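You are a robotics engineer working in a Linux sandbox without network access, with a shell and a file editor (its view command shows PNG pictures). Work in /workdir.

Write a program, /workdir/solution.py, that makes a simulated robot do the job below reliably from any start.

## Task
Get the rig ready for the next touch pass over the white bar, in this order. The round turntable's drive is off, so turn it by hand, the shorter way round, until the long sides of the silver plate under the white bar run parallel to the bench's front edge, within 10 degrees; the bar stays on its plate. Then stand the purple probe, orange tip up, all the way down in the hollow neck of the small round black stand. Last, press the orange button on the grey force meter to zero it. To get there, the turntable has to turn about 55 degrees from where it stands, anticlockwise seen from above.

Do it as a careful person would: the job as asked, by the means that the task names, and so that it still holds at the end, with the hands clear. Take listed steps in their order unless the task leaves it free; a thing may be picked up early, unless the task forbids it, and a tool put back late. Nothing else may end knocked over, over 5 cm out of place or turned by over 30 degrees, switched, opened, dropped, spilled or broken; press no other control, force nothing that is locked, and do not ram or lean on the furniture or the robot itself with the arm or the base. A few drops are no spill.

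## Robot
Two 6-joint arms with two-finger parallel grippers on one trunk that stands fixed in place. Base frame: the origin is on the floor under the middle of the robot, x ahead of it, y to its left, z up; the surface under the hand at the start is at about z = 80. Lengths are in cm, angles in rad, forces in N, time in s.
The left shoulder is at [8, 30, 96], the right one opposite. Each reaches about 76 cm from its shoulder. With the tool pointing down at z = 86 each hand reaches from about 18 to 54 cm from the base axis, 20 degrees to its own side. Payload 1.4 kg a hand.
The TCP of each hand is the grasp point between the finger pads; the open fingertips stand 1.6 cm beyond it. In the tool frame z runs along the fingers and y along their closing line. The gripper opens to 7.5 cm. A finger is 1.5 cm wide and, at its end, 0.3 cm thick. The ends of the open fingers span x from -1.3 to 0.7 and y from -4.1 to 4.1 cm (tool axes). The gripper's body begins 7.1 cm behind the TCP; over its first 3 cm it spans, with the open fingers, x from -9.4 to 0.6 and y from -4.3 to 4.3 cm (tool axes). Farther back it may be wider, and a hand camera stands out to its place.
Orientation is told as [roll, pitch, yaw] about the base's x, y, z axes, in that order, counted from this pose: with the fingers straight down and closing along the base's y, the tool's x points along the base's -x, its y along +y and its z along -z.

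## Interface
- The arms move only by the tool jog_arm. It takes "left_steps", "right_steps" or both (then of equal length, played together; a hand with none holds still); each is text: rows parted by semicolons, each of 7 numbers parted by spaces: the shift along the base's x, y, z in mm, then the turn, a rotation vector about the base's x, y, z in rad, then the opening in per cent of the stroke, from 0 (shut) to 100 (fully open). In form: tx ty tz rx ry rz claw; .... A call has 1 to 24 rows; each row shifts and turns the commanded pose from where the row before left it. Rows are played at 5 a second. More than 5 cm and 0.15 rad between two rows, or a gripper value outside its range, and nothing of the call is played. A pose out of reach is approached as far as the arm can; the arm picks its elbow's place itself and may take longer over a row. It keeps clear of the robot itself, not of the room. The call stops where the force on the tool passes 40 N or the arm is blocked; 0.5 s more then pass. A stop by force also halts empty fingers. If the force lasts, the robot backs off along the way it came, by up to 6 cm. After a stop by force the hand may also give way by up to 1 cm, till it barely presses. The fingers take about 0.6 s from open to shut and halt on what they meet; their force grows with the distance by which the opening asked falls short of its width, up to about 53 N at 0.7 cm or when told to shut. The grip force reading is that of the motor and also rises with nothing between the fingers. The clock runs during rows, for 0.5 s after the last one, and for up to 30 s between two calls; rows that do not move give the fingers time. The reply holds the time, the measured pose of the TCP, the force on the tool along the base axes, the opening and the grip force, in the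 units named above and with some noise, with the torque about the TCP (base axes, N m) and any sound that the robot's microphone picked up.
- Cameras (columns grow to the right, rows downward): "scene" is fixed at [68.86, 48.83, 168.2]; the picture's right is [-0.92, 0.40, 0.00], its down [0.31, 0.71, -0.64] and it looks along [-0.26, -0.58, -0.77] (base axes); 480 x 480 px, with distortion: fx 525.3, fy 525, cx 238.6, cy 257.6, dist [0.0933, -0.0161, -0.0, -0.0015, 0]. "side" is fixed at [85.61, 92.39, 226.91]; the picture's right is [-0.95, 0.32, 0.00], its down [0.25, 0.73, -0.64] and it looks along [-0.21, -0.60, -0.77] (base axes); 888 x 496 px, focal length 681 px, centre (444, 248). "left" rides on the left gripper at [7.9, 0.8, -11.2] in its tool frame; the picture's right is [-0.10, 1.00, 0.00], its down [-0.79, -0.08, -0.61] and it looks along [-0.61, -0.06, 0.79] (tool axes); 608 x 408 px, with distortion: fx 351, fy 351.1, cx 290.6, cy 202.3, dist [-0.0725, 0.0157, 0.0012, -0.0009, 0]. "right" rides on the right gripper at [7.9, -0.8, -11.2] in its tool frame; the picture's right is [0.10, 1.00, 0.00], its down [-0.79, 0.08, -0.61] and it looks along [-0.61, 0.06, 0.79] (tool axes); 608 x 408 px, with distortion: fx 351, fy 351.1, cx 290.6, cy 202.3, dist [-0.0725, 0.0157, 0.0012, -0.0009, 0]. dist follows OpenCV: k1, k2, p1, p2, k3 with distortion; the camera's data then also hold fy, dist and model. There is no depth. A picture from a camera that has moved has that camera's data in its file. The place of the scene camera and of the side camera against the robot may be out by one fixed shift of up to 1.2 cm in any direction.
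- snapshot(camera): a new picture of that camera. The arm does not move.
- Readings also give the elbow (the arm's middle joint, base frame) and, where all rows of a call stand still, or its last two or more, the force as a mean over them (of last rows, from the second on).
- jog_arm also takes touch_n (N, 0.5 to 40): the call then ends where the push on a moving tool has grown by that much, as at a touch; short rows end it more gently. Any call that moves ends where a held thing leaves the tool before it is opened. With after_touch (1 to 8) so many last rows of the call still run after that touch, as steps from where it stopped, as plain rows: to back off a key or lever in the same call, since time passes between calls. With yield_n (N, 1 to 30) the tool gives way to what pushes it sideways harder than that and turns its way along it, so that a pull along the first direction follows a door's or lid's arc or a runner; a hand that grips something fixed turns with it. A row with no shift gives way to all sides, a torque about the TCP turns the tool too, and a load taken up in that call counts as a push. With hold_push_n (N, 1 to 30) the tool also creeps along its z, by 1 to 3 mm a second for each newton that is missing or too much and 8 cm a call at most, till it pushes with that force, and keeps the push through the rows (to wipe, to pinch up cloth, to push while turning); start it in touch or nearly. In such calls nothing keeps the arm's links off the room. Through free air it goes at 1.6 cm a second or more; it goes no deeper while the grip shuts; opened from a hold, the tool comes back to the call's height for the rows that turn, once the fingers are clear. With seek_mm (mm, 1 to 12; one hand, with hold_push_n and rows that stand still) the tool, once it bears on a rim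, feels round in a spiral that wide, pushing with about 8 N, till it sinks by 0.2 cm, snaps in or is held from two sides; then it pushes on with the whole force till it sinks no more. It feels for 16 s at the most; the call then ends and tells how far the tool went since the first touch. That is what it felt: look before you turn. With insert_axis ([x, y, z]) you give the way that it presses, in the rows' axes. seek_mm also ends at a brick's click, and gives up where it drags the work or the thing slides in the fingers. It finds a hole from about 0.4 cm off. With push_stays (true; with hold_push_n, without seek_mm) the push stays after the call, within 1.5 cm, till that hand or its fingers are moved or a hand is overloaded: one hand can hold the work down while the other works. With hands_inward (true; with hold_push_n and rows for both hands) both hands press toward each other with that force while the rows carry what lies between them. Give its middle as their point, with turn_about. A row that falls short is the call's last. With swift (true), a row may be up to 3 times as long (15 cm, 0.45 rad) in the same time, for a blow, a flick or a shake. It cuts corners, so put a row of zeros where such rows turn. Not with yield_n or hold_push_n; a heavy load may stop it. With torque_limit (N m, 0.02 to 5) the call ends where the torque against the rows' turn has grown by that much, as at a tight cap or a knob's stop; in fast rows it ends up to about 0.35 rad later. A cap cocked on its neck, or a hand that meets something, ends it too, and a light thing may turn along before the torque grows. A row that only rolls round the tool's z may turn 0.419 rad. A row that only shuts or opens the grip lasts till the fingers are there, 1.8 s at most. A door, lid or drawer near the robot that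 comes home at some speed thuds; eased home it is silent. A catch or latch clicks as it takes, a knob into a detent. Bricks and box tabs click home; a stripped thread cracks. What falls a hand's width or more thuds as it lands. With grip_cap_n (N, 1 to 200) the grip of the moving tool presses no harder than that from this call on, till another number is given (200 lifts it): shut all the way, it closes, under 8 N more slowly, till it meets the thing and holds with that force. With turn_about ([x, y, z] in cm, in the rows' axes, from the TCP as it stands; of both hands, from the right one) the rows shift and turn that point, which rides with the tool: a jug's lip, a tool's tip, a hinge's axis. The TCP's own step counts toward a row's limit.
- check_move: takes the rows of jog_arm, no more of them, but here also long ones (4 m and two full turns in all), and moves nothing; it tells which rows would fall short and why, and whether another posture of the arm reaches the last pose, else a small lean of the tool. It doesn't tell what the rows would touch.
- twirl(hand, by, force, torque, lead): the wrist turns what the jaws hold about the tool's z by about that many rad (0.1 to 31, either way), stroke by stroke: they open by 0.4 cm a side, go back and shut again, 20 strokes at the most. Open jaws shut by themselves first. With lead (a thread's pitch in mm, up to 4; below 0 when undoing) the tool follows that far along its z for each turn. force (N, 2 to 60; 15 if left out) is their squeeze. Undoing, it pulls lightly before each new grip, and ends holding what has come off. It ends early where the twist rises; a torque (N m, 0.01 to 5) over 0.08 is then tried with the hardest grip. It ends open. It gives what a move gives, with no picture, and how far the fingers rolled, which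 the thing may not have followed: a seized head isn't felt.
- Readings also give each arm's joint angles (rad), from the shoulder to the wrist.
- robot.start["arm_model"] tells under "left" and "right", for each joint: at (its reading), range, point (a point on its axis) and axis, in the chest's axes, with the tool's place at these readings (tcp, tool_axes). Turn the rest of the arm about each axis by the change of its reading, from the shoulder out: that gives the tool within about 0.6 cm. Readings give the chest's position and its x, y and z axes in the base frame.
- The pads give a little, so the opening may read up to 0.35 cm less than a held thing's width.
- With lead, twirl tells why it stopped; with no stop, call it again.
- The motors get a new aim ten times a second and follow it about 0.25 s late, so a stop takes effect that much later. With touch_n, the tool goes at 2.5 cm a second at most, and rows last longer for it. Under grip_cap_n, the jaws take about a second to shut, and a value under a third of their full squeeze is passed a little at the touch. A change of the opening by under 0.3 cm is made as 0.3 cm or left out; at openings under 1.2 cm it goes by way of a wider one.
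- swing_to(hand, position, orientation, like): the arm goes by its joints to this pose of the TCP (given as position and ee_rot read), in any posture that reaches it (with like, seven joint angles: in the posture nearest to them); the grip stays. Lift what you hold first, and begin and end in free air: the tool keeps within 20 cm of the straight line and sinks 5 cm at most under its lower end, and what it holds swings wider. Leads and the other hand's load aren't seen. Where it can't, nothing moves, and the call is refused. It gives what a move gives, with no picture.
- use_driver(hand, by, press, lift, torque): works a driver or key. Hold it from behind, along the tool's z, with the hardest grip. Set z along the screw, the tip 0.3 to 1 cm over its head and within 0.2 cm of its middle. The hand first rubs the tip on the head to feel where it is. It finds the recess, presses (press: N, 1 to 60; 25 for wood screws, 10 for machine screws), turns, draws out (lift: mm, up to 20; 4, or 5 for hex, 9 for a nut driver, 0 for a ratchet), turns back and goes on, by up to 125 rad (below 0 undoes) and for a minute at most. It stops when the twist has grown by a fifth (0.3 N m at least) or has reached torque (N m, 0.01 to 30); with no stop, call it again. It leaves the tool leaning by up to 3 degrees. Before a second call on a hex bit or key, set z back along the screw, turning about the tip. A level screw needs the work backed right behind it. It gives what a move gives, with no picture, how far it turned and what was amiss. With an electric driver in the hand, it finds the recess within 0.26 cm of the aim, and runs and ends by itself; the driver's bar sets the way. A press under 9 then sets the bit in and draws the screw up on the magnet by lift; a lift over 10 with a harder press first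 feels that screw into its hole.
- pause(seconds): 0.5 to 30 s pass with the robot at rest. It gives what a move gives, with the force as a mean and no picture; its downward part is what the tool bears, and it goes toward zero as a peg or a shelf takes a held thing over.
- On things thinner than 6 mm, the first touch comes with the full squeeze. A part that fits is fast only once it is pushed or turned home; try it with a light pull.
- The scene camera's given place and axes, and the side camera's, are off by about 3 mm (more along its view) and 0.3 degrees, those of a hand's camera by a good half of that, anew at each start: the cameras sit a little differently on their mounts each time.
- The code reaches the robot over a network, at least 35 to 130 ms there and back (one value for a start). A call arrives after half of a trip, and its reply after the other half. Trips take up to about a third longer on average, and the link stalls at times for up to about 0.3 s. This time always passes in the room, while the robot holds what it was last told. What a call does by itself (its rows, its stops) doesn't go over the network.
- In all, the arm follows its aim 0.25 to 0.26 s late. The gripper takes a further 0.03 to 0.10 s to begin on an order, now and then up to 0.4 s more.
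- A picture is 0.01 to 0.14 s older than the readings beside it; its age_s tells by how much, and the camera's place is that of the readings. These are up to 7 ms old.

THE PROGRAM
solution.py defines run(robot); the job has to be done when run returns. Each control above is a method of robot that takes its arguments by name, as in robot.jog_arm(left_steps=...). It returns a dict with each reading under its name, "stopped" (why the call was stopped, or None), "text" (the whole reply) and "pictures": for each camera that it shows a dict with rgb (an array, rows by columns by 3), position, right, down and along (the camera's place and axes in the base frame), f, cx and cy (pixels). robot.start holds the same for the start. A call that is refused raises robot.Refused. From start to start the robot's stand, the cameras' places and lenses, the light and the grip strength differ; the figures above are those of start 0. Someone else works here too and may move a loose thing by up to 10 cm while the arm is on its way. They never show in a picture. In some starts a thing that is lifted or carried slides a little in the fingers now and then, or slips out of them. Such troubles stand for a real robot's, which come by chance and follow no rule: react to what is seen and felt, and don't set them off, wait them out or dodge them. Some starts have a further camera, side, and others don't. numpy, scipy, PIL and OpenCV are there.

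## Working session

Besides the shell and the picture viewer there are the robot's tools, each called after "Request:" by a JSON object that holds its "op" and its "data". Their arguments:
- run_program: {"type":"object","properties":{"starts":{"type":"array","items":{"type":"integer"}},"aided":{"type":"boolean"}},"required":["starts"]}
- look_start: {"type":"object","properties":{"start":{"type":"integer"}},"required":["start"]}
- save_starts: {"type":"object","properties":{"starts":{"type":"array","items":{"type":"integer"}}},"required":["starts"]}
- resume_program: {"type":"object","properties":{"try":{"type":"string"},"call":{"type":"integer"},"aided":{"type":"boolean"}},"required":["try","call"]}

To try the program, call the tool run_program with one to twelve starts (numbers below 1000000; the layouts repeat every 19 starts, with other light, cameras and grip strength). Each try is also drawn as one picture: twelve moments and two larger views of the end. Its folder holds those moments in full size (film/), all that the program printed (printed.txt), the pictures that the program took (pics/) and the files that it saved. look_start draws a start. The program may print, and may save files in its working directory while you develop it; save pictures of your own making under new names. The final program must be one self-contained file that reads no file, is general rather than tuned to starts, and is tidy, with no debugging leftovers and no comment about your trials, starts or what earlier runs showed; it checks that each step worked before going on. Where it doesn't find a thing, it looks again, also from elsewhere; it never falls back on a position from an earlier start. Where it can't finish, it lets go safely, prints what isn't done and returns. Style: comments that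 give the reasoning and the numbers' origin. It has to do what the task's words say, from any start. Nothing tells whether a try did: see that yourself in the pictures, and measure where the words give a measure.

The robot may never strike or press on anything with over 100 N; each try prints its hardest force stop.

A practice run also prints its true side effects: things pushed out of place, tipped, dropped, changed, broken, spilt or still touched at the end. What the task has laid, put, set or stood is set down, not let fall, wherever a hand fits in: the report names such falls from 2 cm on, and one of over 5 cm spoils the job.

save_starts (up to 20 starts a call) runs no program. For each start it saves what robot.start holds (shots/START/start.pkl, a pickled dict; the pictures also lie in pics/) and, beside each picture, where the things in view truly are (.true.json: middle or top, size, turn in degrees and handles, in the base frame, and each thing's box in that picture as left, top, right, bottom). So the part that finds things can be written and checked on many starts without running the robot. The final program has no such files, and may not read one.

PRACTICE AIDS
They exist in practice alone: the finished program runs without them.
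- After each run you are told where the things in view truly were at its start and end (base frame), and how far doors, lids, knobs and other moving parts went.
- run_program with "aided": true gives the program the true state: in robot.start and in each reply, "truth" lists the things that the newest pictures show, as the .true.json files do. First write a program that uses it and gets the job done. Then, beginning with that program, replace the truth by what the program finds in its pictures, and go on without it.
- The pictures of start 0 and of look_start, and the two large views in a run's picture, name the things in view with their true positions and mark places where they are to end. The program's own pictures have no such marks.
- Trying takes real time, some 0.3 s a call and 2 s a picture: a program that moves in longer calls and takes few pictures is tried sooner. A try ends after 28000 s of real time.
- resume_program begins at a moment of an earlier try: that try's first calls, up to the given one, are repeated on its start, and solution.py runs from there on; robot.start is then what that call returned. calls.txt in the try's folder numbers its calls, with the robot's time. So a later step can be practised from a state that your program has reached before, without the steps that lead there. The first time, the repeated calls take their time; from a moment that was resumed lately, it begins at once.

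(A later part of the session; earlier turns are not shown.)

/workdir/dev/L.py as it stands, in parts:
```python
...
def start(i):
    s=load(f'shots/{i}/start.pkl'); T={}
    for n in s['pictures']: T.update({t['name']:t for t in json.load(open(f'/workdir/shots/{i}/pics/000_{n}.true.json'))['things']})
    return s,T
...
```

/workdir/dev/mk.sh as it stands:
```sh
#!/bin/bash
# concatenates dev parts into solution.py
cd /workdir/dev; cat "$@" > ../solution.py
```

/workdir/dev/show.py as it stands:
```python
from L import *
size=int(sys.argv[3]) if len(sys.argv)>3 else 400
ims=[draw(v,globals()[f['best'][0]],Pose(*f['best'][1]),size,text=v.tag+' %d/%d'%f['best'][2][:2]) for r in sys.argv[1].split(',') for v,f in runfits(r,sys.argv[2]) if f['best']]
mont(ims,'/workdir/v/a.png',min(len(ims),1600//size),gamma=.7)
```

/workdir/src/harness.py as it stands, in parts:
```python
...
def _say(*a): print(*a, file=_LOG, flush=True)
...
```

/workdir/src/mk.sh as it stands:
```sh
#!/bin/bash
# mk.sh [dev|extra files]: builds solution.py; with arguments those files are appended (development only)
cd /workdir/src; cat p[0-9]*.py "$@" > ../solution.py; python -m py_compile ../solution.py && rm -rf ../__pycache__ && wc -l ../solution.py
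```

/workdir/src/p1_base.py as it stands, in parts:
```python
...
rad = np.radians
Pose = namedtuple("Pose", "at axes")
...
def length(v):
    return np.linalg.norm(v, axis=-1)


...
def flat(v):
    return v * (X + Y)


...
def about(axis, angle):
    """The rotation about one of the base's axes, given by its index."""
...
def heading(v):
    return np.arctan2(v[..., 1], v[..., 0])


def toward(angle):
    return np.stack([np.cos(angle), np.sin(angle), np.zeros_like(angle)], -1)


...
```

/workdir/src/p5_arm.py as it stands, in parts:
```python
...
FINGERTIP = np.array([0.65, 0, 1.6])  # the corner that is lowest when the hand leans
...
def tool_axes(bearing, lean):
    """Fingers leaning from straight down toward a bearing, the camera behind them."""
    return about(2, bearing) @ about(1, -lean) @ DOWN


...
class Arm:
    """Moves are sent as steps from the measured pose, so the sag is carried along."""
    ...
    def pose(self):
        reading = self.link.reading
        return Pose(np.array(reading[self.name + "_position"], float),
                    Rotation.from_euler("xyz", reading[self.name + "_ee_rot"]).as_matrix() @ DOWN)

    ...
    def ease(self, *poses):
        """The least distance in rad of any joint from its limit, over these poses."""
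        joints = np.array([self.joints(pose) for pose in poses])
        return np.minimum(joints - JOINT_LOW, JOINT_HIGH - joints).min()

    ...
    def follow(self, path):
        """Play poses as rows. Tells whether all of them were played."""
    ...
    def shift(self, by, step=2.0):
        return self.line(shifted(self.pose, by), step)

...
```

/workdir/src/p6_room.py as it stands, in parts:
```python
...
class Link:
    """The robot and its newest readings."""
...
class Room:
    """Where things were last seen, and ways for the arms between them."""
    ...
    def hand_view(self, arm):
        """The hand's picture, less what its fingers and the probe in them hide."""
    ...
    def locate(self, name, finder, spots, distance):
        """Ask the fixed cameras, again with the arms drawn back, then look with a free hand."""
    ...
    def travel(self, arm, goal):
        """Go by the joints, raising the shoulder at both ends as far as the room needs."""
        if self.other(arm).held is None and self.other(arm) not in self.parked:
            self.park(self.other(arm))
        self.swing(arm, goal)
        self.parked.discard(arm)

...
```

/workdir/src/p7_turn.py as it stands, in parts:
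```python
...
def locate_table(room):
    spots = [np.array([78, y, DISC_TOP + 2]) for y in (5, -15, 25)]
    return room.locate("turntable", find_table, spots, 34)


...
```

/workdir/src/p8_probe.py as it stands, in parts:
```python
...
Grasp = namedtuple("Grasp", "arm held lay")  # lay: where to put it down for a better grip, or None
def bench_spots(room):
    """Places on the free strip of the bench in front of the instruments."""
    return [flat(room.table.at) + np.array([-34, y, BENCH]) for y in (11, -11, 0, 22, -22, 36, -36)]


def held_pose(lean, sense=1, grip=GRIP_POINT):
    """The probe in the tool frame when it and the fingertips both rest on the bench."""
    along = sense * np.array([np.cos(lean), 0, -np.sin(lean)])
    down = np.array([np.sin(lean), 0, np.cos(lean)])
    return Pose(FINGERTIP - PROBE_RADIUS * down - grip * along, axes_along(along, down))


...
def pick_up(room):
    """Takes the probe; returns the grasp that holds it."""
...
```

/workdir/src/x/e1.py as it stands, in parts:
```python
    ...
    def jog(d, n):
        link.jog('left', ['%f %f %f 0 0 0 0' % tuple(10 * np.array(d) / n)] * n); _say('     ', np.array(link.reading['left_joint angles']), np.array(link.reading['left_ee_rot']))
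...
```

```bash
cd /workdir; cut -c1-200 runs/014_start2/log.txt; tail -5 runs/014_start2/calls.txt
```

```text
t: 48.8
left_position: [72.8, 1.7, 88.0]
left_ee_rot: [0.005, -1.112, -0.351]
left_contact_force: [1.0, -0.1, -0.1]
left_wrist_torque: [0.03, 0.03, -0.08]
left_width: 0.0
left_finger_force: 43.8
left_joint angles: [0.414, 1.356, 0.0, 0.415, 0.26, 1.632, 0.028]
left_elbow: [31.51, 18.79, 101.61]
right_position: [34.05, -43.01, 97.82]
right_ee_rot: [-0.005, -0.263, -0.433]
right_contact_force: [0.5, 0.1, 0.6]
right_wrist_torque: [0.01, 0.02, 0.02]
right_width: 7.49
right_finger_force: 0.0
right_joint angles: [-0.431, 0.065, 0.0, 1.752, 1.061, 1.576, 0.002]
right_elbow: [9.41, -31.61, 122.28]
left joints allow a turn about the tool's z of: [2.094, -1.92]
chest position: [-0.0, 0.01, 95.99]
chest axes: [[1.0, 0.0, 0.0], [0.0, 1.0, 0.0], [0.0, 0.0, 1.0]]
stops so far: 1
   snap None [60.21  7.11 85.64] [ 0.9  -0.39  0.19]
   snap None [60.16  7.11 85.17] [ 0.9  -0.39  0.18]
   snap None [60.04  7.18 84.5 ] [ 0.9  -0.39  0.17]
   snap None [59.86  7.27 83.99] [ 0.91 -0.39  0.15]
  1 t51 l run.jog                n5  d[ 1.24 -0.39  4.62] -> [71.83, 2.18, 83.66] F[1.8, -1.2, -2.6] w0.00 ang 75.4 stand [50.0, -5.0] STOP stopped in row 3 (left hand): the arm was blocked; the comma
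      [0.41 1.47 0.   0.28 0.38 1.63 0.03] [ 0.02 -1.01 -0.36]
   snap None [59.18  7.67 82.76] [ 0.91 -0.4   0.09]
   snap None [59.13  7.65 82.73] [ 0.91 -0.4   0.09]
   snap None [59.24  7.61 83.12] [ 0.91 -0.4   0.1 ]
   snap None [59.51  7.5  83.71] [ 0.91 -0.39  0.12]
   snap None [59.69  7.44 83.9 ] [ 0.91 -0.39  0.13]
   snap None [59.66  7.43 83.83] [ 0.91 -0.39  0.13]
   snap None [59.64  7.44 83.8 ] [ 0.91 -0.39  0.13]
   snap None [59.65  7.44 83.8 ] [ 0.91 -0.39  0.13]
   snap None [59.65  7.44 83.81] [ 0.91 -0.39  0.13]
   snap None [59.65  7.43 83.82] [ 0.91 -0.39  0.13]
   snap None [59.65  7.43 83.81] [ 0.91 -0.39  0.13]
   snap None [59.65  7.44 83.8 ] [ 0.91 -0.39  0.13]
   snap None [59.65  7.43 83.82] [ 0.91 -0.39  0.13]
   snap None [59.65  7.44 83.81] [ 0.91 -0.39  0.13]
   snap None [59.65  7.44 83.81] [ 0.91 -0.39  0.13]
   snap None [59.65  7.43 83.82] [ 0.91 -0.39  0.13]
  2 t53 l run.jog                n1  d[0. 0. 0.] -> [72.25, 2.01, 84.94] F[2.2, -1.2, -3.6] w0.00 ang 75.4 stand [50.0, -5.0]
      [0.41 1.46 0.   0.27 0.36 1.63 0.03] [ 0.02 -1.04 -0.36]
  3 t54 l run.jog                n1  d[0. 0. 0.] -> [72.16, 2.04, 84.69] F[1.8, -0.4, -3.4] w0.00 ang 75.4 stand [50.0, -5.0]
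      [0.41 1.46 0.   0.28 0.36 1.63 0.03] [ 0.02 -1.04 -0.36]
  4 t55 l run.jog                n1  d[0. 0. 0.] -> [72.15, 2.04, 84.59] F[2.7, -1.2, -2.8] w0.00 ang 75.4 stand [50.0, -5.0]
      [0.41 1.46 0.   0.28 0.36 1.63 0.03] [ 0.02 -1.04 -0.36]
  5 t56 l run.jog                n1  d[0. 0. 0.] -> [72.14, 2.04, 84.59] F[2.5, -1.1, -3.0] w0.00 ang 75.4 stand [50.0, -5.0]
      [0.41 1.46 0.   0.28 0.36 1.63 0.03] [ 0.02 -1.04 -0.36]
  6 t58 l run.jog                n4  d[-2.8  1.   6. ] -> [70.01, 3.0, 93.84] F[-13.6, 6.1, -1.1] w0.00 ang 75.4 stand [50.0, -5.0] STOP stopped in row 4 (left hand): the arm was blocked; the commande
      [0.41 1.03 0.   0.83 0.17 1.63 0.03] [ 0.01 -1.12 -0.35]
   snap None [57.5   8.41 91.69] [ 0.9  -0.39  0.2 ]
   snap None [57.54  8.39 91.8 ] [ 0.9  -0.39  0.2 ]
   snap None [57.57  8.37 91.92] [ 0.9  -0.39  0.21]
   snap None [57.58  8.37 91.93] [ 0.9  -0.39  0.21]
   snap None [57.57  8.37 91.9 ] [ 0.9  -0.39  0.21]
   snap None [57.56  8.37 91.89] [ 0.9  -0.39  0.21]
   snap None [57.55  8.38 91.87] [ 0.9  -0.39  0.21]
   snap None [57.56  8.38 91.9 ] [ 0.9  -0.39  0.21]
   snap None [57.56  8.37 91.92] [ 0.9  -0.39  0.21]
   snap None [57.56  8.37 91.92] [ 0.9  -0.39  0.21]
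   snap None [57.56  8.37 91.93] [ 0.9  -0.39  0.21]
   snap None [57.56  8.37 91.93] [ 0.9  -0.39  0.21]
   snap None [57.56  8.38 91.93] [ 0.9  -0.39  0.21]
   snap None [57.56  8.37 91.95] [ 0.9  -0.39  0.21]
   snap None [57.54  8.4  91.65] [ 0.9  -0.39  0.2 ]
   snap None [57.38  8.45 91.35] [ 0.9  -0.39  0.19]
81 58.9 s snapshot
82 59.1 s snapshot
83 59.2 s snapshot
84 59.3 s snapshot
85 59.6 s snapshot
```

```bash
cd /workdir; cat > src/x/e2.py <<'E'

def run(robot):
    robot.start.setdefault('pictures', {})
    link = Link(robot); arm = Arm(link, 'left'); arm.claw = 0
    centre = np.array([75.26, 4.51, 0])
    def tipof(): return arm.pose.at + arm.pose.axes @ FINGERTIP
    ph = heading(tipof() - centre); r = length(flat(tipof() - centre))
    def ang(): return {x['name']: x for x in link.reading['truth']}.get('turntable', {}).get('now')
    def drag(total, per, calls):
        nonlocal ph
        for _ in range(calls):
            n = int(round(abs(total / calls / per))); ps = ph + rad(np.linspace(0, total / calls, n + 1)); ph = ps[-1]
            link.jog('left', ['%f %f %f 0 0 0 0' % tuple(10 * d) for d in np.diff(r * toward(ps), axis=0)])
            t = tipof(); _say('      cmd %.1f tip %.1f r %.2f z %.2f' % (np.degrees(ph) % 360, np.degrees(heading(t - centre)) % 360, length(flat(t - centre)), t[2]), np.array(link.reading['left_joint angles']))
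    _say('slow'); drag(50, 1.25, 5)
    _say('fast back'); drag(-50, 5, 2)
    _say('medium'); drag(50, 2.5, 2)
    _say('lighter'); link.jog('left', ['0 0 10 0 0 0 0'])
    drag(-50, 2.5, 2)
    _say('harder'); link.jog('left', ['0 0 -20 0 0 0 0'])
    drag(50, 2.5, 2)
    arm.shift(8 * Z, 1)
E
src/mk.sh harness.py x/e2.py
```

```text
1290 ../solution.py
```

Request:
{"op": "resume_program", "data": {"try": "013_start3", "call": 14, "aided": true}}

```text
start 3: the program ran to its end; ended at 51 s after 16 calls; force stops 0; side effects: none; picture: runs/015_start3/film.png
truly, at the start (base frame, cm): turntable middle [75.2, 4.7, 90.9], turned to 35.0 degrees (shut 0.0, open 90.0); touch probe middle [38.6, 15.0, 80.8], turned -90.0 degrees; probe stand well top [45.0, -5.0, 80.8], turned -90.0 degrees; tare button middle [62.5, -26.3, 85.2], slid to -0.0 (shut 0.0, open 0.4); rubber tip middle [32.1, 15.0, 80.8], turned -90.0 degrees; log button middle [58.7, -28.5, 85.2], slid to -0.0 (shut 0.0, open 0.4); plus jog button middle [59.2, 32.3, 85.6], slid to -0.0 (shut 0.0, open 0.4); minus jog button middle [59.2, 36.3, 85.6], slid to -0.0 (shut 0.0, open 0.4); unit dial middle [61.3, -35.3, 85.7], turned to -40.0 degrees (shut -40.0, open 40.0); clear button middle [62.5, -30.7, 85.2], slid to -0.0 (shut 0.0, open 0.4); meter switch middle [61.3, -21.7, 85.7], turned to 60.0 degrees (shut 0.0, open 60.0); stop knob middle [64.3, 29.9, 87.9], slid to 0.0 (shut 0.0, open 0.8); 20 g test weight middle [59.0, -46.3, 81.9], turned -90.0 degrees; probe stand middle [45.0, -5.0, 82.7], turned -90.0 degrees; go button middle [59.2, 48.7, 85.6], slid to -0.0 (shut 0.0, open 0.4); 50 g test weight middle [59.0, -49.1, 82.2], turned -90.0 degrees
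truly, at the end (base frame, cm): turntable middle [75.4, 4.9, 90.9], turned to 77.9 degrees (shut 0.0, open 90.0); touch probe middle [38.6, 15.0, 80.8], turned -90.0 degrees; probe stand well top [45.0, -5.0, 80.8], turned -90.0 degrees; tare button middle [62.5, -26.3, 85.2], slid to -0.0 (shut 0.0, open 0.4); force plate middle [77.2, 4.6, 93.7], slid to -0.0 (shut 0.0, open 0.0); white bar middle [77.2, 4.6, 95.0], turned -102.0 degrees; stop knob middle [64.3, 29.9, 87.9], slid to 0.0 (shut 0.0, open 0.8); probe stand middle [45.0, -5.0, 82.7], turned -90.0 degrees; meter switch middle [61.3, -21.7, 85.7], turned to 60.0 degrees (shut 0.0, open 60.0); plus jog button middle [59.2, 32.3, 85.6], slid to -0.0 (shut 0.0, open 0.4); 20 g test weight middle [59.0, -46.3, 81.9], turned -90.0 degrees; 50 g test weight middle [59.0, -49.1, 82.2], turned -90.0 degrees; 100 g test weight middle [59.0, -52.5, 82.6], turned -90.0 degrees; unit dial middle [61.3, -35.3, 85.7], turned to -40.0 degrees (shut -40.0, open 40.0); weight block middle [59.0, -51.9, 80.8], turned -90.0 degrees; log button middle [58.7, -28.5, 85.2], slid to -0.0 (shut 0.0, open 0.4)
truly, parts that move: turntable turns from 0 (shut) to 90 (open) degrees: 35 at the start, 32.5 to 77.9 on the way, 77.9 at the end; tare button slides from 0 (shut) to 4 (open) mm: -0 at the start, -0 to -0 on the way, -0 at the end; log button slides from 0 (shut) to 4 (open) mm: -0 at the start, -0 to -0 on the way, -0 at the end; plus jog button slides from 0 (shut) to 4 (open) mm: -0 at the start, -0 to -0 on the way, -0 at the end; minus jog button slides from 0 (shut) to 4 (open) mm: -0 at the start, -0 to -0 on the way, -0 at the end; unit dial turns from -40 (shut) to 40 (open) degrees: -40 at the start, -40 to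 -40 on the way, -40 at the end; clear button slides from 0 (shut) to 4 (open) mm: -0 at the start, -0 to -0 on the way, -0 at the end; meter switch turns from 0 (shut) to 60 (open) degrees: 60 at the start, 60 to 60 on the way, 60 at the end
```

```bash
cd /workdir; cut -c1-150 runs/015_start3/log.txt | sed 's/stand.*//;s/butt.*//'
```

```text
slow
  1 t20 l run.drag               n8  d[-0.88 -0.96  0.  ] -> [68.51, 9.81, 91.53] F[6.9, -1.2, 2.8] w0.00 ang 36.6 
      cmd 142.5 tip 138.8 r 7.44 z 90.31 [ 0.3   0.84  0.    1.33 -0.2   1.54 -0.03]
  2 t22 l run.drag               n8  d[-0.7 -1.1  0. ] -> [67.86, 9.04, 91.52] F[5.9, -0.4, 2.7] w0.00 ang 43.2 
      cmd 152.5 tip 146.4 r 7.49 z 90.30 [ 0.33  0.82  0.    1.35 -0.21  1.56 -0.02]
  3 t24 l run.drag               n8  d[-0.5  -1.21  0.  ] -> [67.43, 7.92, 91.52] F[3.6, 0.3, 2.8] w0.00 ang 52.4 
      cmd 162.5 tip 155.6 r 7.32 z 90.30 [ 0.35  0.82  0.    1.36 -0.21  1.59 -0.01]
  4 t26 l run.drag               n8  d[-0.28 -1.28  0.  ] -> [66.96, 6.73, 91.49] F[-0.6, 1.7, 2.9] w0.00 ang 61.5 
      cmd 172.5 tip 165.6 r 7.37 z 90.27 [ 0.38  0.82  0.    1.36 -0.21  1.61  0.  ]
  5 t29 l run.drag               n8  d[-0.06 -1.31  0.  ] -> [66.47, 5.47, 91.55] F[-1.4, 2.5, 2.0] w0.00 ang 68.8 
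      cmd 182.5 tip 175.7 r 7.67 z 90.31 [ 0.4   0.83  0.    1.33 -0.17  1.63  0.01]
fast back
  6 t30 l run.drag               n5  d[0.56 3.2  0.  ] -> [66.77, 6.34, 91.51] F[2.0, -2.8, 2.8] w0.00 ang 67.6 
      cmd 157.5 tip 169.5 r 7.49 z 90.28 [ 0.37  0.82  0.    1.35 -0.2   1.55  0.  ]
  7 t32 l run.drag               n5  d[1.86 2.66 0.  ] -> [67.91, 9.17, 91.58] F[-4.0, -0.4, 4.0] w0.00 ang 53.0 
      cmd 132.5 tip 146.3 r 7.54 z 90.32 [ 0.3   0.83  0.    1.31 -0.14  1.48 -0.03]
medium
  8 t34 l run.drag               n10 d[-1.86 -2.66  0.  ] -> [67.62, 8.49, 91.52] F[5.7, -0.5, 2.8] w0.00 ang 54.1 
      cmd 157.5 tip 151.0 r 7.41 z 90.30 [ 0.34  0.82  0.    1.36 -0.21  1.58 -0.02]
  9 t37 l run.drag               n10 d[-0.56 -3.2   0.  ] -> [66.46, 5.51, 91.54] F[-5.6, 3.4, 3.0] w0.00 ang 72.4 
      cmd 182.5 tip 175.3 r 7.69 z 90.30 [ 0.4   0.83  0.    1.33 -0.17  1.64  0.01]
lighter
 10 t38 l <module>.run           n1  d[0. 0. 1.] -> [66.31, 5.4, 91.57] F[-7.7, 4.0, 0.9] w0.00 ang 72.7 
 11 t40 l run.drag               n10 d[0.56 3.2  0.  ] -> [66.51, 6.48, 91.64] F[6.0, -4.6, 1.6] w0.00 ang 70.2 
      cmd 157.5 tip 168.8 r 7.80 z 90.39 [ 0.36  0.81  0.    1.35 -0.16  1.55  0.01]
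 12 t43 l run.drag               n10 d[1.86 2.66 0.  ] -> [67.65, 9.64, 91.64] F[-7.4, 1.1, 2.5] w0.00 ang 53.0 
      cmd 132.5 tip 144.4 r 8.05 z 90.35 [ 0.3   0.82  0.    1.31 -0.1   1.5  -0.03]
harder
 13 t44 l <module>.run           n1  d[ 0.  0. -2.] -> [68.18, 9.96, 91.51] F[-0.6, -0.8, 5.9] w0.00 ang 49.8 
 14 t46 l run.drag               n10 d[-1.86 -2.66  0.  ] -> [67.89, 8.79, 91.42] F[2.1, -0.3, 4.0] w0.00 ang 53.8 
      cmd 157.5 tip 147.7 r 7.31 z 90.22 [ 0.34  0.82  0.    1.37 -0.24  1.58 -0.02]
 15 t49 l run.drag               n10 d[-0.56 -3.2   0.  ] -> [66.82, 5.34, 91.46] F[-3.1, 3.1, 3.8] w0.00 ang 77.9 
      cmd 182.5 tip 176.5 r 7.29 z 90.25 [ 0.4   0.84  0.    1.34 -0.21  1.64  0.01]
 16 t51 l <module>.run           n9  d[0. 0. 8.] -> [65.01, 5.42, 93.33] F[-0.1, 0.9, -2.7] w0.00 ang 77.9 
```

```bash
cd /workdir; cut -c1-190 runs/013_start1/log.txt | sed -n '/find_stand/,$p' | sed 's/ ang [0-9.]*//; s/ F\[[^]]*\]//'
```

```text
    find_stand 042_scene: [45.15  0.35 79.89] z[-0. -0.  1.] x0.0 [61/72 27/72 26/72] 2.2s
    find_lying_probe 042_scene: [44.99 21.13 80.65] z[-1.   -0.03 -0.  ] x-178.4 [51/66] 0.0s
 43 t52 l travel.swing           n16 d[-34.03  11.36 -10.72] -> [29.1, 20.46, 89.33] w0.00 butt [45.  20.  80.8] tilt 90 dir 180 stand [45.0, 0.0]
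 44 t54 l pick_up.grip           n4  d[0. 0. 0.] -> [29.06, 20.52, 89.26] w4.02 butt [45.  20.  80.8] tilt 90 dir 180 stand [45.0, 0.0]
    find_lying_probe 045_left: [44.57 19.83 80.81] z[-1.   -0.02  0.02] x5.5 [61/66] 0.0s
 46 t56 l pick_up.settle         n4  d[ 5.28 -0.86 -5.05] -> [34.03, 19.9, 84.37] w4.02 butt [45.  20.  80.8] tilt 90 dir 180 stand [45.0, 0.0]
    find_lying_probe 047_left: [44.68 20.05 80.85] z[-1.   -0.02  0.01] x1.9 [58/66] 0.0s
 48 t57 l pick_up.settle         n2  d[ 2.98 -0.02 -1.02] -> [36.92, 19.86, 83.35] w4.02 butt [45.  20.  80.8] tilt 90 dir 180 stand [45.0, 0.0]
 49 t58 l pick_up.lower          n1  d[ 0.09  0.02 -0.5 ] -> [37.14, 19.76, 82.97] w4.02 butt [45.  20.  80.8] tilt 90 dir 180 stand [45.0, 0.0]
 50 t59 l pick_up.lower          n1  d[-0.13  0.12 -0.5 ] -> [37.46, 19.71, 82.74] w4.02 butt [45.  20.  80.8] tilt 90 dir 180 stand [45.0, 0.0]
 51 t59 l pick_up.lower          n1  d[-0.45  0.17 -0.5 ] -> [37.01, 19.87, 82.18] w4.02 butt [45.  20.  80.8] tilt 90 dir 180 stand [45.0, 0.0]
 52 t60 l pick_up.lower          n1  d[-0.    0.01 -0.5 ] -> [36.92, 19.88, 81.75] w4.02 butt [45.  20.  80.8] tilt 90 dir 180 stand [45.0, 0.0]
 53 t61 l pick_up.lower          n1  d[ 0.09  0.   -0.4 ] -> [36.98, 19.87, 81.6] w3.98 butt [45.  20.  80.8] tilt 90 dir 180 stand [45.0, 0.0]
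 54 t62 l pick_up.lower          n1  d[ 0.03  0.01 -0.25] -> [36.99, 19.88, 81.59] w3.98 butt [45.  20.  80.8] tilt 90 dir 180 stand [45.0, 0.0]
 55 t62 l pick_up.lower          n1  d[ 0.02  0.   -0.24] -> [36.99, 19.87, 81.56] w3.98 butt [45.  20.  80.8] tilt 90 dir 180 stand [45.0, 0.0]
 56 t63 l stand_probe.pick_up    n1  d[-0.03 -0.01  0.36] -> [36.98, 19.88, 81.59] w3.98 butt [45.  20.  80.8] tilt 90 dir 180 stand [45.0, 0.0]
 57 t65 l pick_up.grip           n4  d[0. 0. 0.] -> [37.16, 19.73, 81.64] w1.44 butt [45.  19.8 80.8] tilt 90 dir 180 stand [45.0, 0.0]
 58 t67 l stand_probe.pick_up    n6  d[0. 0. 8.] -> [36.56, 20.01, 88.18] w1.44 butt [44.3 20.1 87. ] tilt 88 dir 180 stand [45.0, 0.0]
    find_held_probe 059_left: [-5.71  0.01  5.03] z[ 0.81  0.   -0.58] x0.0 [45/66 45/66 45/66] 0.3s
 60 t72 l travel.swing           n22 d[  1.45 -16.83   8.78] -> [38.25, 3.31, 97.23] w1.44 butt [38.9  3.4 89.4] tilt 1 dir 0 stand [45.0, 0.0]
    find_held_probe 061_left: [-5.72  0.09  4.94] z[ 0.81  0.   -0.58] x0.0 [42/66 41/66 41/66] 0.3s
    find_stand 061_left: [44.8  -0.32 80.32] z[0.   0.03 1.  ] x-0.0 [118/159 29/216 29/216] 0.5s
 62 t74 l insert.settle          n4  d[ 5.95 -3.32 -0.89] -> [43.99, -0.13, 96.53] w1.44 butt [44.7 -0.1 88.6] tilt 0 dir 0 stand [45.0, 0.0]
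 63 t75 l insert.settle          n1  d[ 0.21  0.12 -0.19] -> [44.12, -0.16, 96.44] w1.44 butt [44.8 -0.1 88.5] tilt 0 dir 0 stand [45.0, 0.0]
    find_held_probe 064_left: [-5.78  0.09  5.05] z[ 0.81 -0.   -0.58] x0.0 [41/66 41/66 30/61] 0.3s
    find_mouth 064_left: [45.01 -0.33 80.33] z[-0.    0.03  1.  ] x0.0 [62/77 19/84 13/42] 0.1s
 65 t76 l insert.settle          n1  d[ 0.18 -0.02 -1.77] -> [44.55, -0.27, 95.0] w1.44 butt [45.2 -0.2 87.1] tilt 0 dir 0 stand [45.0, 0.0]
 66 t77 l insert.settle          n1  d[-0.25  0.09 -0.33] -> [44.39, -0.16, 94.56] w1.44 butt [45.1  0.  86.6] tilt 0 dir 0 stand [45.0, 0.0]
    find_held_probe 067_left: [-5.76  0.07  5.04] z[ 0.81  0.   -0.58] x0.0 [43/66 43/66 33/66] 0.3s
    find_mouth 067_left: [44.98 -0.32 80.34] z[-0.    0.04  1.  ] x0.0 [64/81 25/57 20/82] 0.1s
 68 t78 l insert.lower           n1  d[-0.12  0.02 -0.08] -> [44.31, -0.05, 94.29] w1.44 butt [45.   0.2 86.4] tilt 0 dir -90 stand [45.0, 0.0]
 69 t79 l insert.lower           n1  d[-0.04 -0.1  -0.3 ] -> [44.28, -0.11, 94.23] w1.44 butt [45.1  0.  86.3] tilt 0 dir 0 stand [45.0, 0.0]
 70 t80 l insert.lower           n1  d[-0.01 -0.04 -0.3 ] -> [44.31, -0.1, 93.95] w1.44 butt [45.1  0.  86. ] tilt 0 dir 0 stand [45.0, 0.0]
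 71 t80 l insert.lower           n1  d[-0.03 -0.06 -0.3 ] -> [44.21, -0.25, 93.59] w1.44 butt [45.1  0.  85.7] tilt 0 dir 0 stand [45.0, 0.0]
 72 t81 l insert.lower           n1  d[ 0.07  0.08 -0.08] -> [44.28, -0.19, 93.47] w1.44 butt [45.1  0.  85.5] tilt 0 dir 0 stand [45.0, 0.0]
 73 t82 l insert.lower           n1  d[-0.    0.01 -0.3 ] -> [44.26, -0.23, 93.38] w1.44 butt [45.1  0.  85.4] tilt 0 dir 0 stand [45.0, 0.0]
 74 t83 l insert.lower           n1  d[ 0.02  0.04 -0.3 ] -> [44.27, -0.26, 93.05] w1.44 butt [45.1  0.  85.1] tilt 0 dir 0 stand [45.0, 0.0]
 75 t84 l insert.lower           n1  d[ 0.01  0.06 -0.3 ] -> [44.24, -0.14, 92.56] w1.44 butt [45.   0.1 84.6] tilt 0 dir 0 stand [45.0, 0.0]
 76 t84 l insert.lower           n1  d[ 0.04 -0.07 -0.2 ] -> [44.31, -0.18, 92.38] w1.44 butt [45.1  0.  84.4] tilt 0 dir 0 stand [45.0, 0.0]
 77 t85 l insert.lower           n1  d[-0.03 -0.06 -0.7 ] -> [44.22, -0.15, 91.64] w1.44 butt [45.   0.1 83.7] tilt 0 dir 0 stand [45.0, 0.0]
 78 t86 l insert.lower           n1  d[ 0.06 -0.11 -0.7 ] -> [44.3, -0.22, 90.87] w1.44 butt [45.1  0.  82.9] tilt 0 dir 0 stand [45.0, 0.0]
 79 t86 l insert.lower           n1  d[-0.02 -0.07 -0.7 ] -> [44.3, -0.4, 90.24] w1.44 butt [45.  -0.1 82.3] tilt 0 dir 0 stand [45.0, 0.0]
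 80 t87 l insert.lower           n1  d[-0.02  0.09 -0.7 ] -> [44.31, -0.33, 89.72] w1.44 butt [45.1 -0.1 81.8] tilt 0 dir 0 stand [45.0, 0.0]
 81 t88 l insert.lower           n1  d[-0.03 -0.   -0.7 ] -> [44.28, -0.36, 88.84] w1.44 butt [45.1 -0.1 80.9] tilt 0 dir 0 stand [45.0, 0.0]
 82 t89 l insert.lower           n1  d[ 0.  -0.  -0.7] -> [44.31, -0.36, 88.72] w1.44 butt [45.1 -0.1 80.8] tilt 0 dir 0 stand [45.0, 0.0]
 83 t90 l insert.lower           n1  d[-0.03 -0.01 -0.7 ] -> [44.34, -0.38, 88.68] w1.44 butt [45.2 -0.1 80.8] tilt 2 dir -135 stand [45.1, 0.0]
 84 t90 l stand_probe.insert     n1  d[ 0.06 -0.01  0.87] -> [44.35, -0.36, 88.73] w1.44 butt [45.2 -0.1 80.8] tilt 2 dir -135 stand [45.1, 0.0]
 85 t92 l insert.grip            n4  d[0. 0. 0.] -> [44.31, -0.33, 88.56] w4.45 butt [45.3 -0.1 80.8] tilt 0 dir 0 stand [45.1, 0.0]
 86 t93 l stand_probe.insert     n4  d[-4.76 -2.75  1.5 ] -> [39.71, -2.91, 90.0] w4.45 butt [45.3 -0.1 80.8] tilt 0 dir 0 stand [45.1, 0.0]
 87 t94 l stand_probe.insert     n2  d[0. 0. 3.] -> [39.69, -2.78, 91.82] w4.45 butt [45.3 -0.1 80.8] tilt 0 dir 0 stand [45.1, 0.0]
    find_standing_probe 088_left: [44.58 -0.59 81.18] z[0.03 0.05 1.  ] x0.0 [36/60 33/61 19/40] 0.1s
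    find_button 089_scene: [ 62.68 -21.08  85.55] z[-0.  0.  1.] x-0.0 [29/30] 0.0s
 90 t100 l park.swing             n24 d[-3.63 42.99 11.05] -> [36.34, 40.0, 103.89] w4.45
 91 t102 l park.swing             n5  d[-2.06  2.79 -4.87] -> [33.99, 42.66, 99.5] w4.45
 92 t104 r travel.swing           n10 d[20.38 20.52 -3.55] -> [53.92, -22.61, 94.62] w7.49 butt [45.3 -0.1 80.8] tilt 0 dir 0 stand [45.1, 0.0]
 93 t106 r zero_meter.grip        n4  d[0. 0. 0.] -> [53.99, -22.63, 94.67] w0.00 butt [45.3 -0.1 80.8] tilt 0 dir 0 stand [45.1, 0.0]
    find_button_near 094_right: [ 61.79 -20.82  87.65] z[-0.1   0.02  1.  ] x0.1 [30/30] 0.0s
 95 t107 r zero_meter.settle      n3  d[ 4.84  1.34 -3.01] -> [59.08, -21.22, 91.88] w0.00 butt [45.3 -0.1 80.8] tilt 0 dir 0 stand [45.1, 0.0]
    find_button_near 096_right: [ 61.87 -20.93  87.31] z[-0.09  0.04  1.  ] x0.1 [30/30] 0.0s
 97 t108 r zero_meter.settle      n2  d[ 2.41  0.23 -1.39] -> [61.62, -20.99, 90.62] w0.00 butt [45.3 -0.1 80.8] tilt 0 dir 0 stand [45.1, 0.0]
 98 t109 r zero_meter.lower       n1  d[-0.13 -0.   -0.5 ] -> [61.59, -20.92, 90.35] w0.00 butt [45.3 -0.1 80.8] tilt 0 dir 0 stand [45.1, 0.0]
 99 t110 r zero_meter.lower       n1  d[-0.1  -0.07 -0.5 ] -> [61.29, -20.99, 89.46] w0.00 butt [45.3 -0.1 80.8] tilt 0 dir 0 stand [45.1, 0.0]
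100 t111 r zero_meter.lower       n1  d[ 0.2 -0.  -0.5] -> [61.56, -20.92, 89.45] w0.00 butt [45.3 -0.1 80.8] tilt 0 dir 0 stand [45.1, 0.0]
101 t112 r zero_meter.lower       n1  d[-0.07 -0.07 -0.5 ] -> [61.59, -20.98, 88.89] w0.00 butt [45.3 -0.1 80.8] tilt 0 dir 0 stand [45.1, 0.0]
102 t112 r zero_meter.lower       n1  d[-0.1  -0.01 -0.5 ] -> [61.45, -21.02, 88.32] w0.00 butt [45.3 -0.1 80.8] tilt 0 dir 0 stand [45.1, 0.0]
103 t113 r zero_meter.lower       n1  d[ 0.04  0.03 -0.5 ] -> [61.49, -20.98, 87.95] w0.00 butt [45.3 -0.1 80.8] tilt 0 dir 0 stand [45.1, 0.0] BTN 0.15
104 t114 r zero_meter.lower       n1  d[-0.   -0.01 -0.5 ] -> [61.46, -20.91, 87.75] w0.00 butt [45.3 -0.1 80.8] tilt 0 dir 0 stand [45.1, 0.0] BTN 0.34 HEARD click
105 t115 r run.zero_meter         n1  d[ 0.   0.  -0.8] -> [61.48, -20.97, 87.64] w0.00 butt [45.3 -0.1 80.8] tilt 0 dir 0 stand [45.1, 0.0] BTN 0.40
106 t116 r run.zero_meter         n3  d[-0.03  0.08  2.6 ] -> [61.31, -20.96, 88.53] w0.00 butt [45.3 -0.1 80.8] tilt 0 dir 0 stand [45.1, 0.0]
107 t117 r run.zero_meter         n4  d[0. 0. 6.] -> [61.34, -21.11, 94.4] w0.00 butt [45.3 -0.1 80.8] tilt 0 dir 0
108 t120 r park.swing             n12 d[-27.34 -21.89   3.6 ] -> [34.38, -42.88, 97.98] w0.00
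```

```bash
cd /workdir; cut -c1-190 runs/013_start9/log.txt | sed -n '/find_button /,$p' | sed 's/ ang [0-9.]*//; s/butt \[.*stand \[[^]]*\]//'; grep find_ runs/013_start9/log.txt | cut -c1-150
```

```text
    find_button 095_scene: [ 62.15 -21.45  85.51] z[-0. -0.  1.] x-0.0 [30/30] 0.0s
 96 t107 l park.swing             n24 d[-3.47 43.46 11.02] -> [36.07, 40.07, 103.82] F[4.9, 0.5, 3.8] w4.46
 97 t108 l park.swing             n5  d[-2.06  2.79 -4.89] -> [34.19, 42.86, 99.44] F[-0.5, -0.5, 0.8] w4.46
 98 t111 r travel.swing           n10 d[19.81 20.22 -3.45] -> [53.36, -22.95, 94.59] F[-8.7, -1.0, -2.1] w7.50 
 99 t113 r zero_meter.grip        n4  d[0. 0. 0.] -> [53.56, -22.89, 94.69] F[-5.3, -1.1, -1.3] w0.00 
    find_button_near 100_right: [ 61.49 -21.63  87.41] z[-0.09 -0.03  1.  ] x-0.1 [30/30] 0.0s
101 t114 r zero_meter.settle      n4  d[ 4.97  0.81 -3.27] -> [58.76, -21.98, 91.57] F[-8.0, -2.3, -1.8] w0.00 
    find_button_near 102_right: [ 61.23 -21.39  87.21] z[-0.12 -0.03  0.99] x-0.1 [29/30] 0.0s
103 t115 r zero_meter.settle      n2  d[ 2.09  0.53 -1.17] -> [60.92, -21.63, 90.51] F[-8.4, -2.2, -1.6] w0.00 
104 t116 r zero_meter.lower       n1  d[-0.07  0.18 -0.5 ] -> [60.98, -21.42, 90.49] F[2.8, 0.6, 2.7] w0.00 
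105 t117 r zero_meter.lower       n1  d[-0.13 -0.03 -0.5 ] -> [60.74, -21.44, 89.72] F[-0.1, -0.1, 1.8] w0.00 
106 t118 r zero_meter.lower       n1  d[ 0.11 -0.01 -0.5 ] -> [60.93, -21.4, 89.41] F[-5.6, -1.7, 2.0] w0.00 
107 t118 r zero_meter.lower       n1  d[-0.08 -0.05 -0.5 ] -> [60.78, -21.44, 88.68] F[1.2, -0.3, 1.6] w0.00 
108 t119 r zero_meter.lower       n1  d[ 0.07 -0.01 -0.5 ] -> [60.96, -21.4, 88.46] F[0.7, 0.6, 1.8] w0.00 
109 t120 r zero_meter.lower       n1  d[-0.11 -0.05 -0.5 ] -> [60.78, -21.44, 87.83] F[0.7, -0.6, 1.7] w0.00 
110 t121 r zero_meter.lower       n1  d[ 0.07 -0.01 -0.5 ] -> [60.82, -21.44, 87.59] F[-2.2, 0.2, 1.8] w0.00  BTN 0.04
111 t122 r zero_meter.lower       n1  d[ 0.03 -0.01 -0.29] -> [60.84, -21.45, 87.49] F[-0.2, -1.1, 3.0] w0.00  BTN 0.15
112 t122 r zero_meter.lower       n1  d[ 0.01  0.   -0.19] -> [60.84, -21.47, 87.38] F[-0.5, -0.8, 2.9] w0.00  BTN 0.24
113 t124 r run.zero_meter         n3  d[-0.05 -0.01  2.04] -> [60.67, -21.62, 88.02] F[-0.4, 0.4, -1.3] w0.00  HEARD click
114 t125 r run.zero_meter         n4  d[0. 0. 6.] -> [60.62, -21.54, 92.99] F[-1.1, 0.4, -2.1] w0.00 butt [45.4  0.  80.8] tilt 0 dir 0
115 t128 r park.swing             n12 d[-26.62 -21.46   5.01] -> [34.53, -42.94, 99.28] F[3.6, -2.4, 0.3] w0.00
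    find_table 000_scene: [75.01 10.29 91.34] z[0. 0. 1.] x35.2 [46/56 26/60 26/56] 4.9s
    find_front_edge 000_scene: 1.5707963267948966 [] 0.6s
    find_table_near 004_left: [75.72  9.59 92.09] z[-0.03 -0.    1.  ] x34.9 [65/71 33/77 32/76] 0.3s
    find_table_again 019_scene: [75.01 10.27 91.49] z[0. 0. 1.] x59.9 [47/58 24/57 23/60] 0.5s
    find_table_again 022_scene: [75.03 10.24 91.56] z[0. 0. 1.] x61.0 [49/58 14/52 13/50] 0.4s
    find_table_near 025_left: [75.74  9.79 92.24] z[-0.03 -0.    1.  ] x60.1 [61/71 25/59 22/59] 0.4s
    find_table_again 040_scene: [74.99 10.29 91.44] z[0. 0. 1.] x71.9 [50/61 21/54 16/56] 0.4s
    find_table_again 042_scene: [74.96 10.31 91.38] z[0. 0. 1.] x86.9 [45/61 13/54 11/50] 0.6s
    find_table_again 044_scene: [74.97 10.29 91.41] z[0. 0. 1.] x91.2 [42/61 21/65 15/52] 0.3s
    find_table_again 047_scene: [74.99 10.28 91.43] z[0. 0. 1.] x91.7 [42/61 15/63 13/51] 0.4s
    find_stand 047_scene: [44.61  0.14 80.15] z[0. 0. 1.] x0.0 [62/72 24/72 21/72] 1.5s
    find_lying_probe 047_scene: None [] 0.0s
    find_lying_probe 048_side: [45.49 19.75 80.62] z[-1.   -0.02  0.  ] x1.6 [44/66] 0.0s
    find_lying_probe 051_left: [45.13 19.45 81.78] z[-1.    0.01 -0.01] x175.4 [59/66] 0.0s
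    find_lying_probe 054_left: [44.99 19.7  81.7 ] z[-1.    0.01 -0.01] x159.2 [60/66] 0.0s
    find_held_probe 064_left: [-5.9  -0.05  4.8 ] z[ 0.82  0.   -0.58] x0.0 [45/66 45/66 30/66] 0.3s
    find_held_probe 066_left: [-5.81  0.    4.87] z[ 0.81  0.   -0.58] x0.0 [37/66 37/66 36/66] 0.3s
    find_stand 066_left: [44.54 -0.96 80.61] z[-0.02  0.01  1.  ] x0.0 [126/157 37/216 27/216] 0.5s
    find_held_probe 069_left: [-5.81 -0.    4.81] z[ 0.82  0.   -0.58] x0.0 [38/66 38/66 38/66] 0.3s
    find_mouth 069_left: [44.83 -0.74 80.59] z[-0.02  0.01  1.  ] x0.0 [61/78 22/61 21/85] 0.1s
    find_held_probe 072_left: [-5.79  0.01  4.83] z[ 0.82  0.   -0.58] x0.0 [39/66 39/66 37/66] 0.3s
    find_mouth 072_left: [44.78 -0.7  80.55] z[-0.02  0.01  1.  ] x0.0 [66/83 29/57 19/86] 0.1s
    find_standing_probe 094_left: [44.67 -1.04 81.55] z[-0.01  0.01  1.  ] x0.1 [35/62 18/42 17/38] 0.1s
    find_button 095_scene: [ 62.15 -21.45  85.51] z[-0. -0.  1.] x-0.0 [30/30] 0.0s
    find_button_near 100_right: [ 61.49 -21.63  87.41] z[-0.09 -0.03  1.  ] x-0.1 [30/30] 0.0s
    find_button_near 102_right: [ 61.23 -21.39  87.21] z[-0.12 -0.03  0.99] x-0.1 [29/30] 0.0s
```

```bash
cd /workdir/dev; python show.py 013_start1,013_start9 held_probe,standing_probe,lying_probe 260; python -c "
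from PIL import Image; print(Image.open('/workdir/v/a.png').size)"
```

```text
(1560, 780)
```

View /workdir/v/a.png

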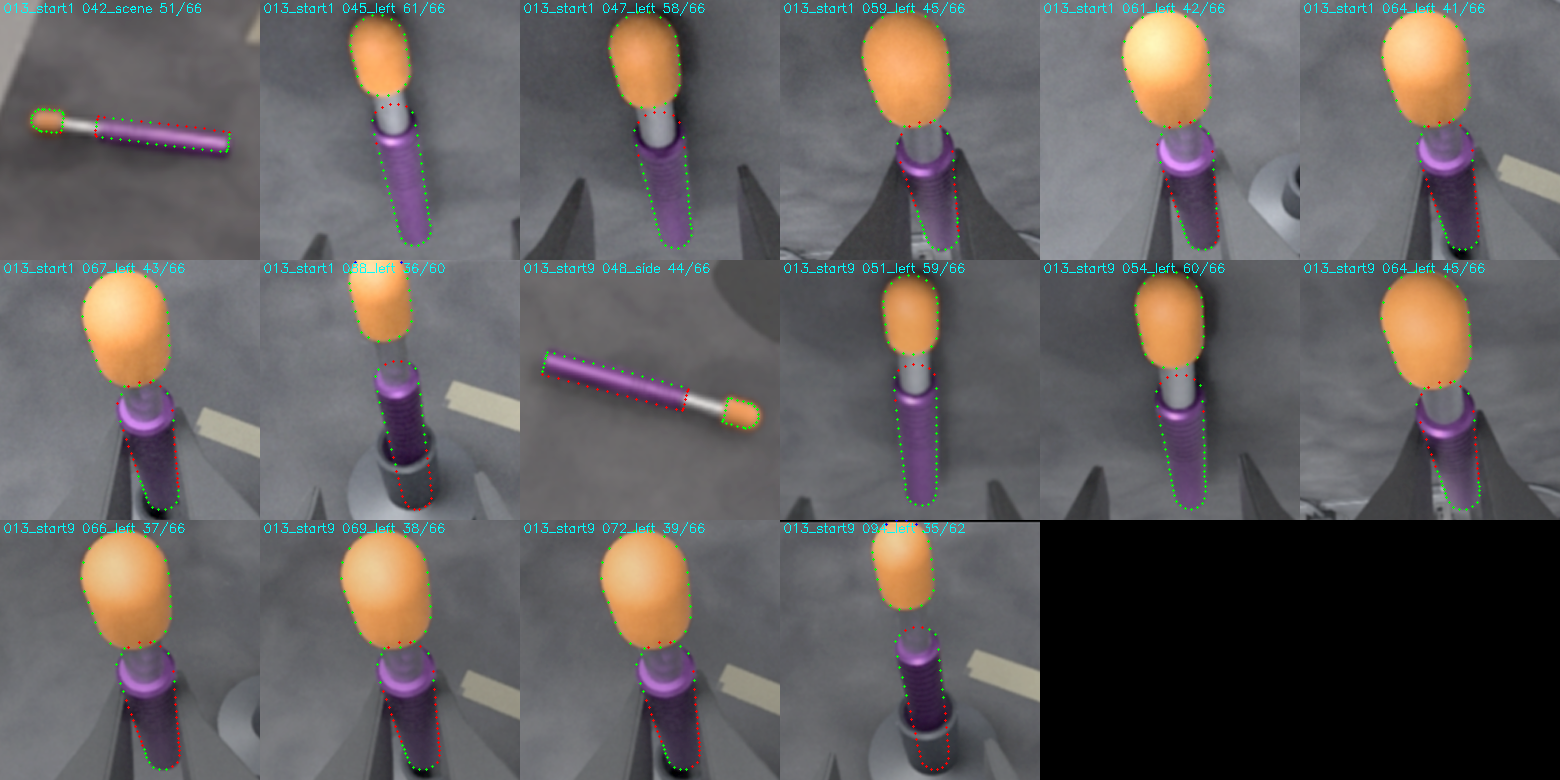

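```bash
cd /workdir
cat > src/x/e3.py <<'E'

def run(robot):
    room = Room(robot); room.table = locate_table(room)
    room.stand = room.locate("stand", find_stand, bench_spots(room), 28)
    arm = room.arms[0]
    global plan_grasp
    plan_grasp = lambda room, probe: Grasp(arm, held_pose(rad(35)), None)
    pick_up(room)
    room.hand_view(arm)
    data = []
    rng = np.random.default_rng(0)
    def rec():
        arm.follow([arm.pose] * 3)
        r = room.link.reading; t = {x['name']: x for x in r['truth']}
        data.append(dict(q=r['left_joint angles'], pose=tuple(arm.pose), held=tuple(arm.held), probe=t.get('touch probe'), tip=t.get('rubber tip')))
        _pk.dump(data, open('data.pkl', 'wb'))
    rec()
    for x, y, z, b, l, roll in [(37,15,100,-20,35,0),(45,15,100,-20,35,0),(45,5,100,-20,35,0),(45,5,92,-20,35,0),(45,5,92,-20,20,0),(45,5,100,-20,55,0),(55,10,104,-20,45,0),(62,10,104,-20,45,0),(62,10,104,-20,65,0),(69,12,104,-20,65,0),
                       (69,12,108,-20,75,0),(60,12,97,-20,65,0),(50,-5,105,0,55,0),(50,-5,98,0,55,0),(45,0,105,30,55,0),(45,0,97,30,55,0),(45,0,97,-50,55,0),(40,20,97,0,20,1),(40,20,97,0,20,-1),(40,20,90,0,35,0)]:
        goal = Pose(np.array([x, y, z], float), tool_axes(rad(b), rad(l)) @ about(2, roll))
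        if arm.ease(goal) < 0: continue
        try: room.travel(arm, goal)
        except Slipped: break
        except Failed as e: _say('skip', e); continue
        rec()
E
src/mk.sh harness.py x/e3.py
```

```text
1293 ../solution.py
```

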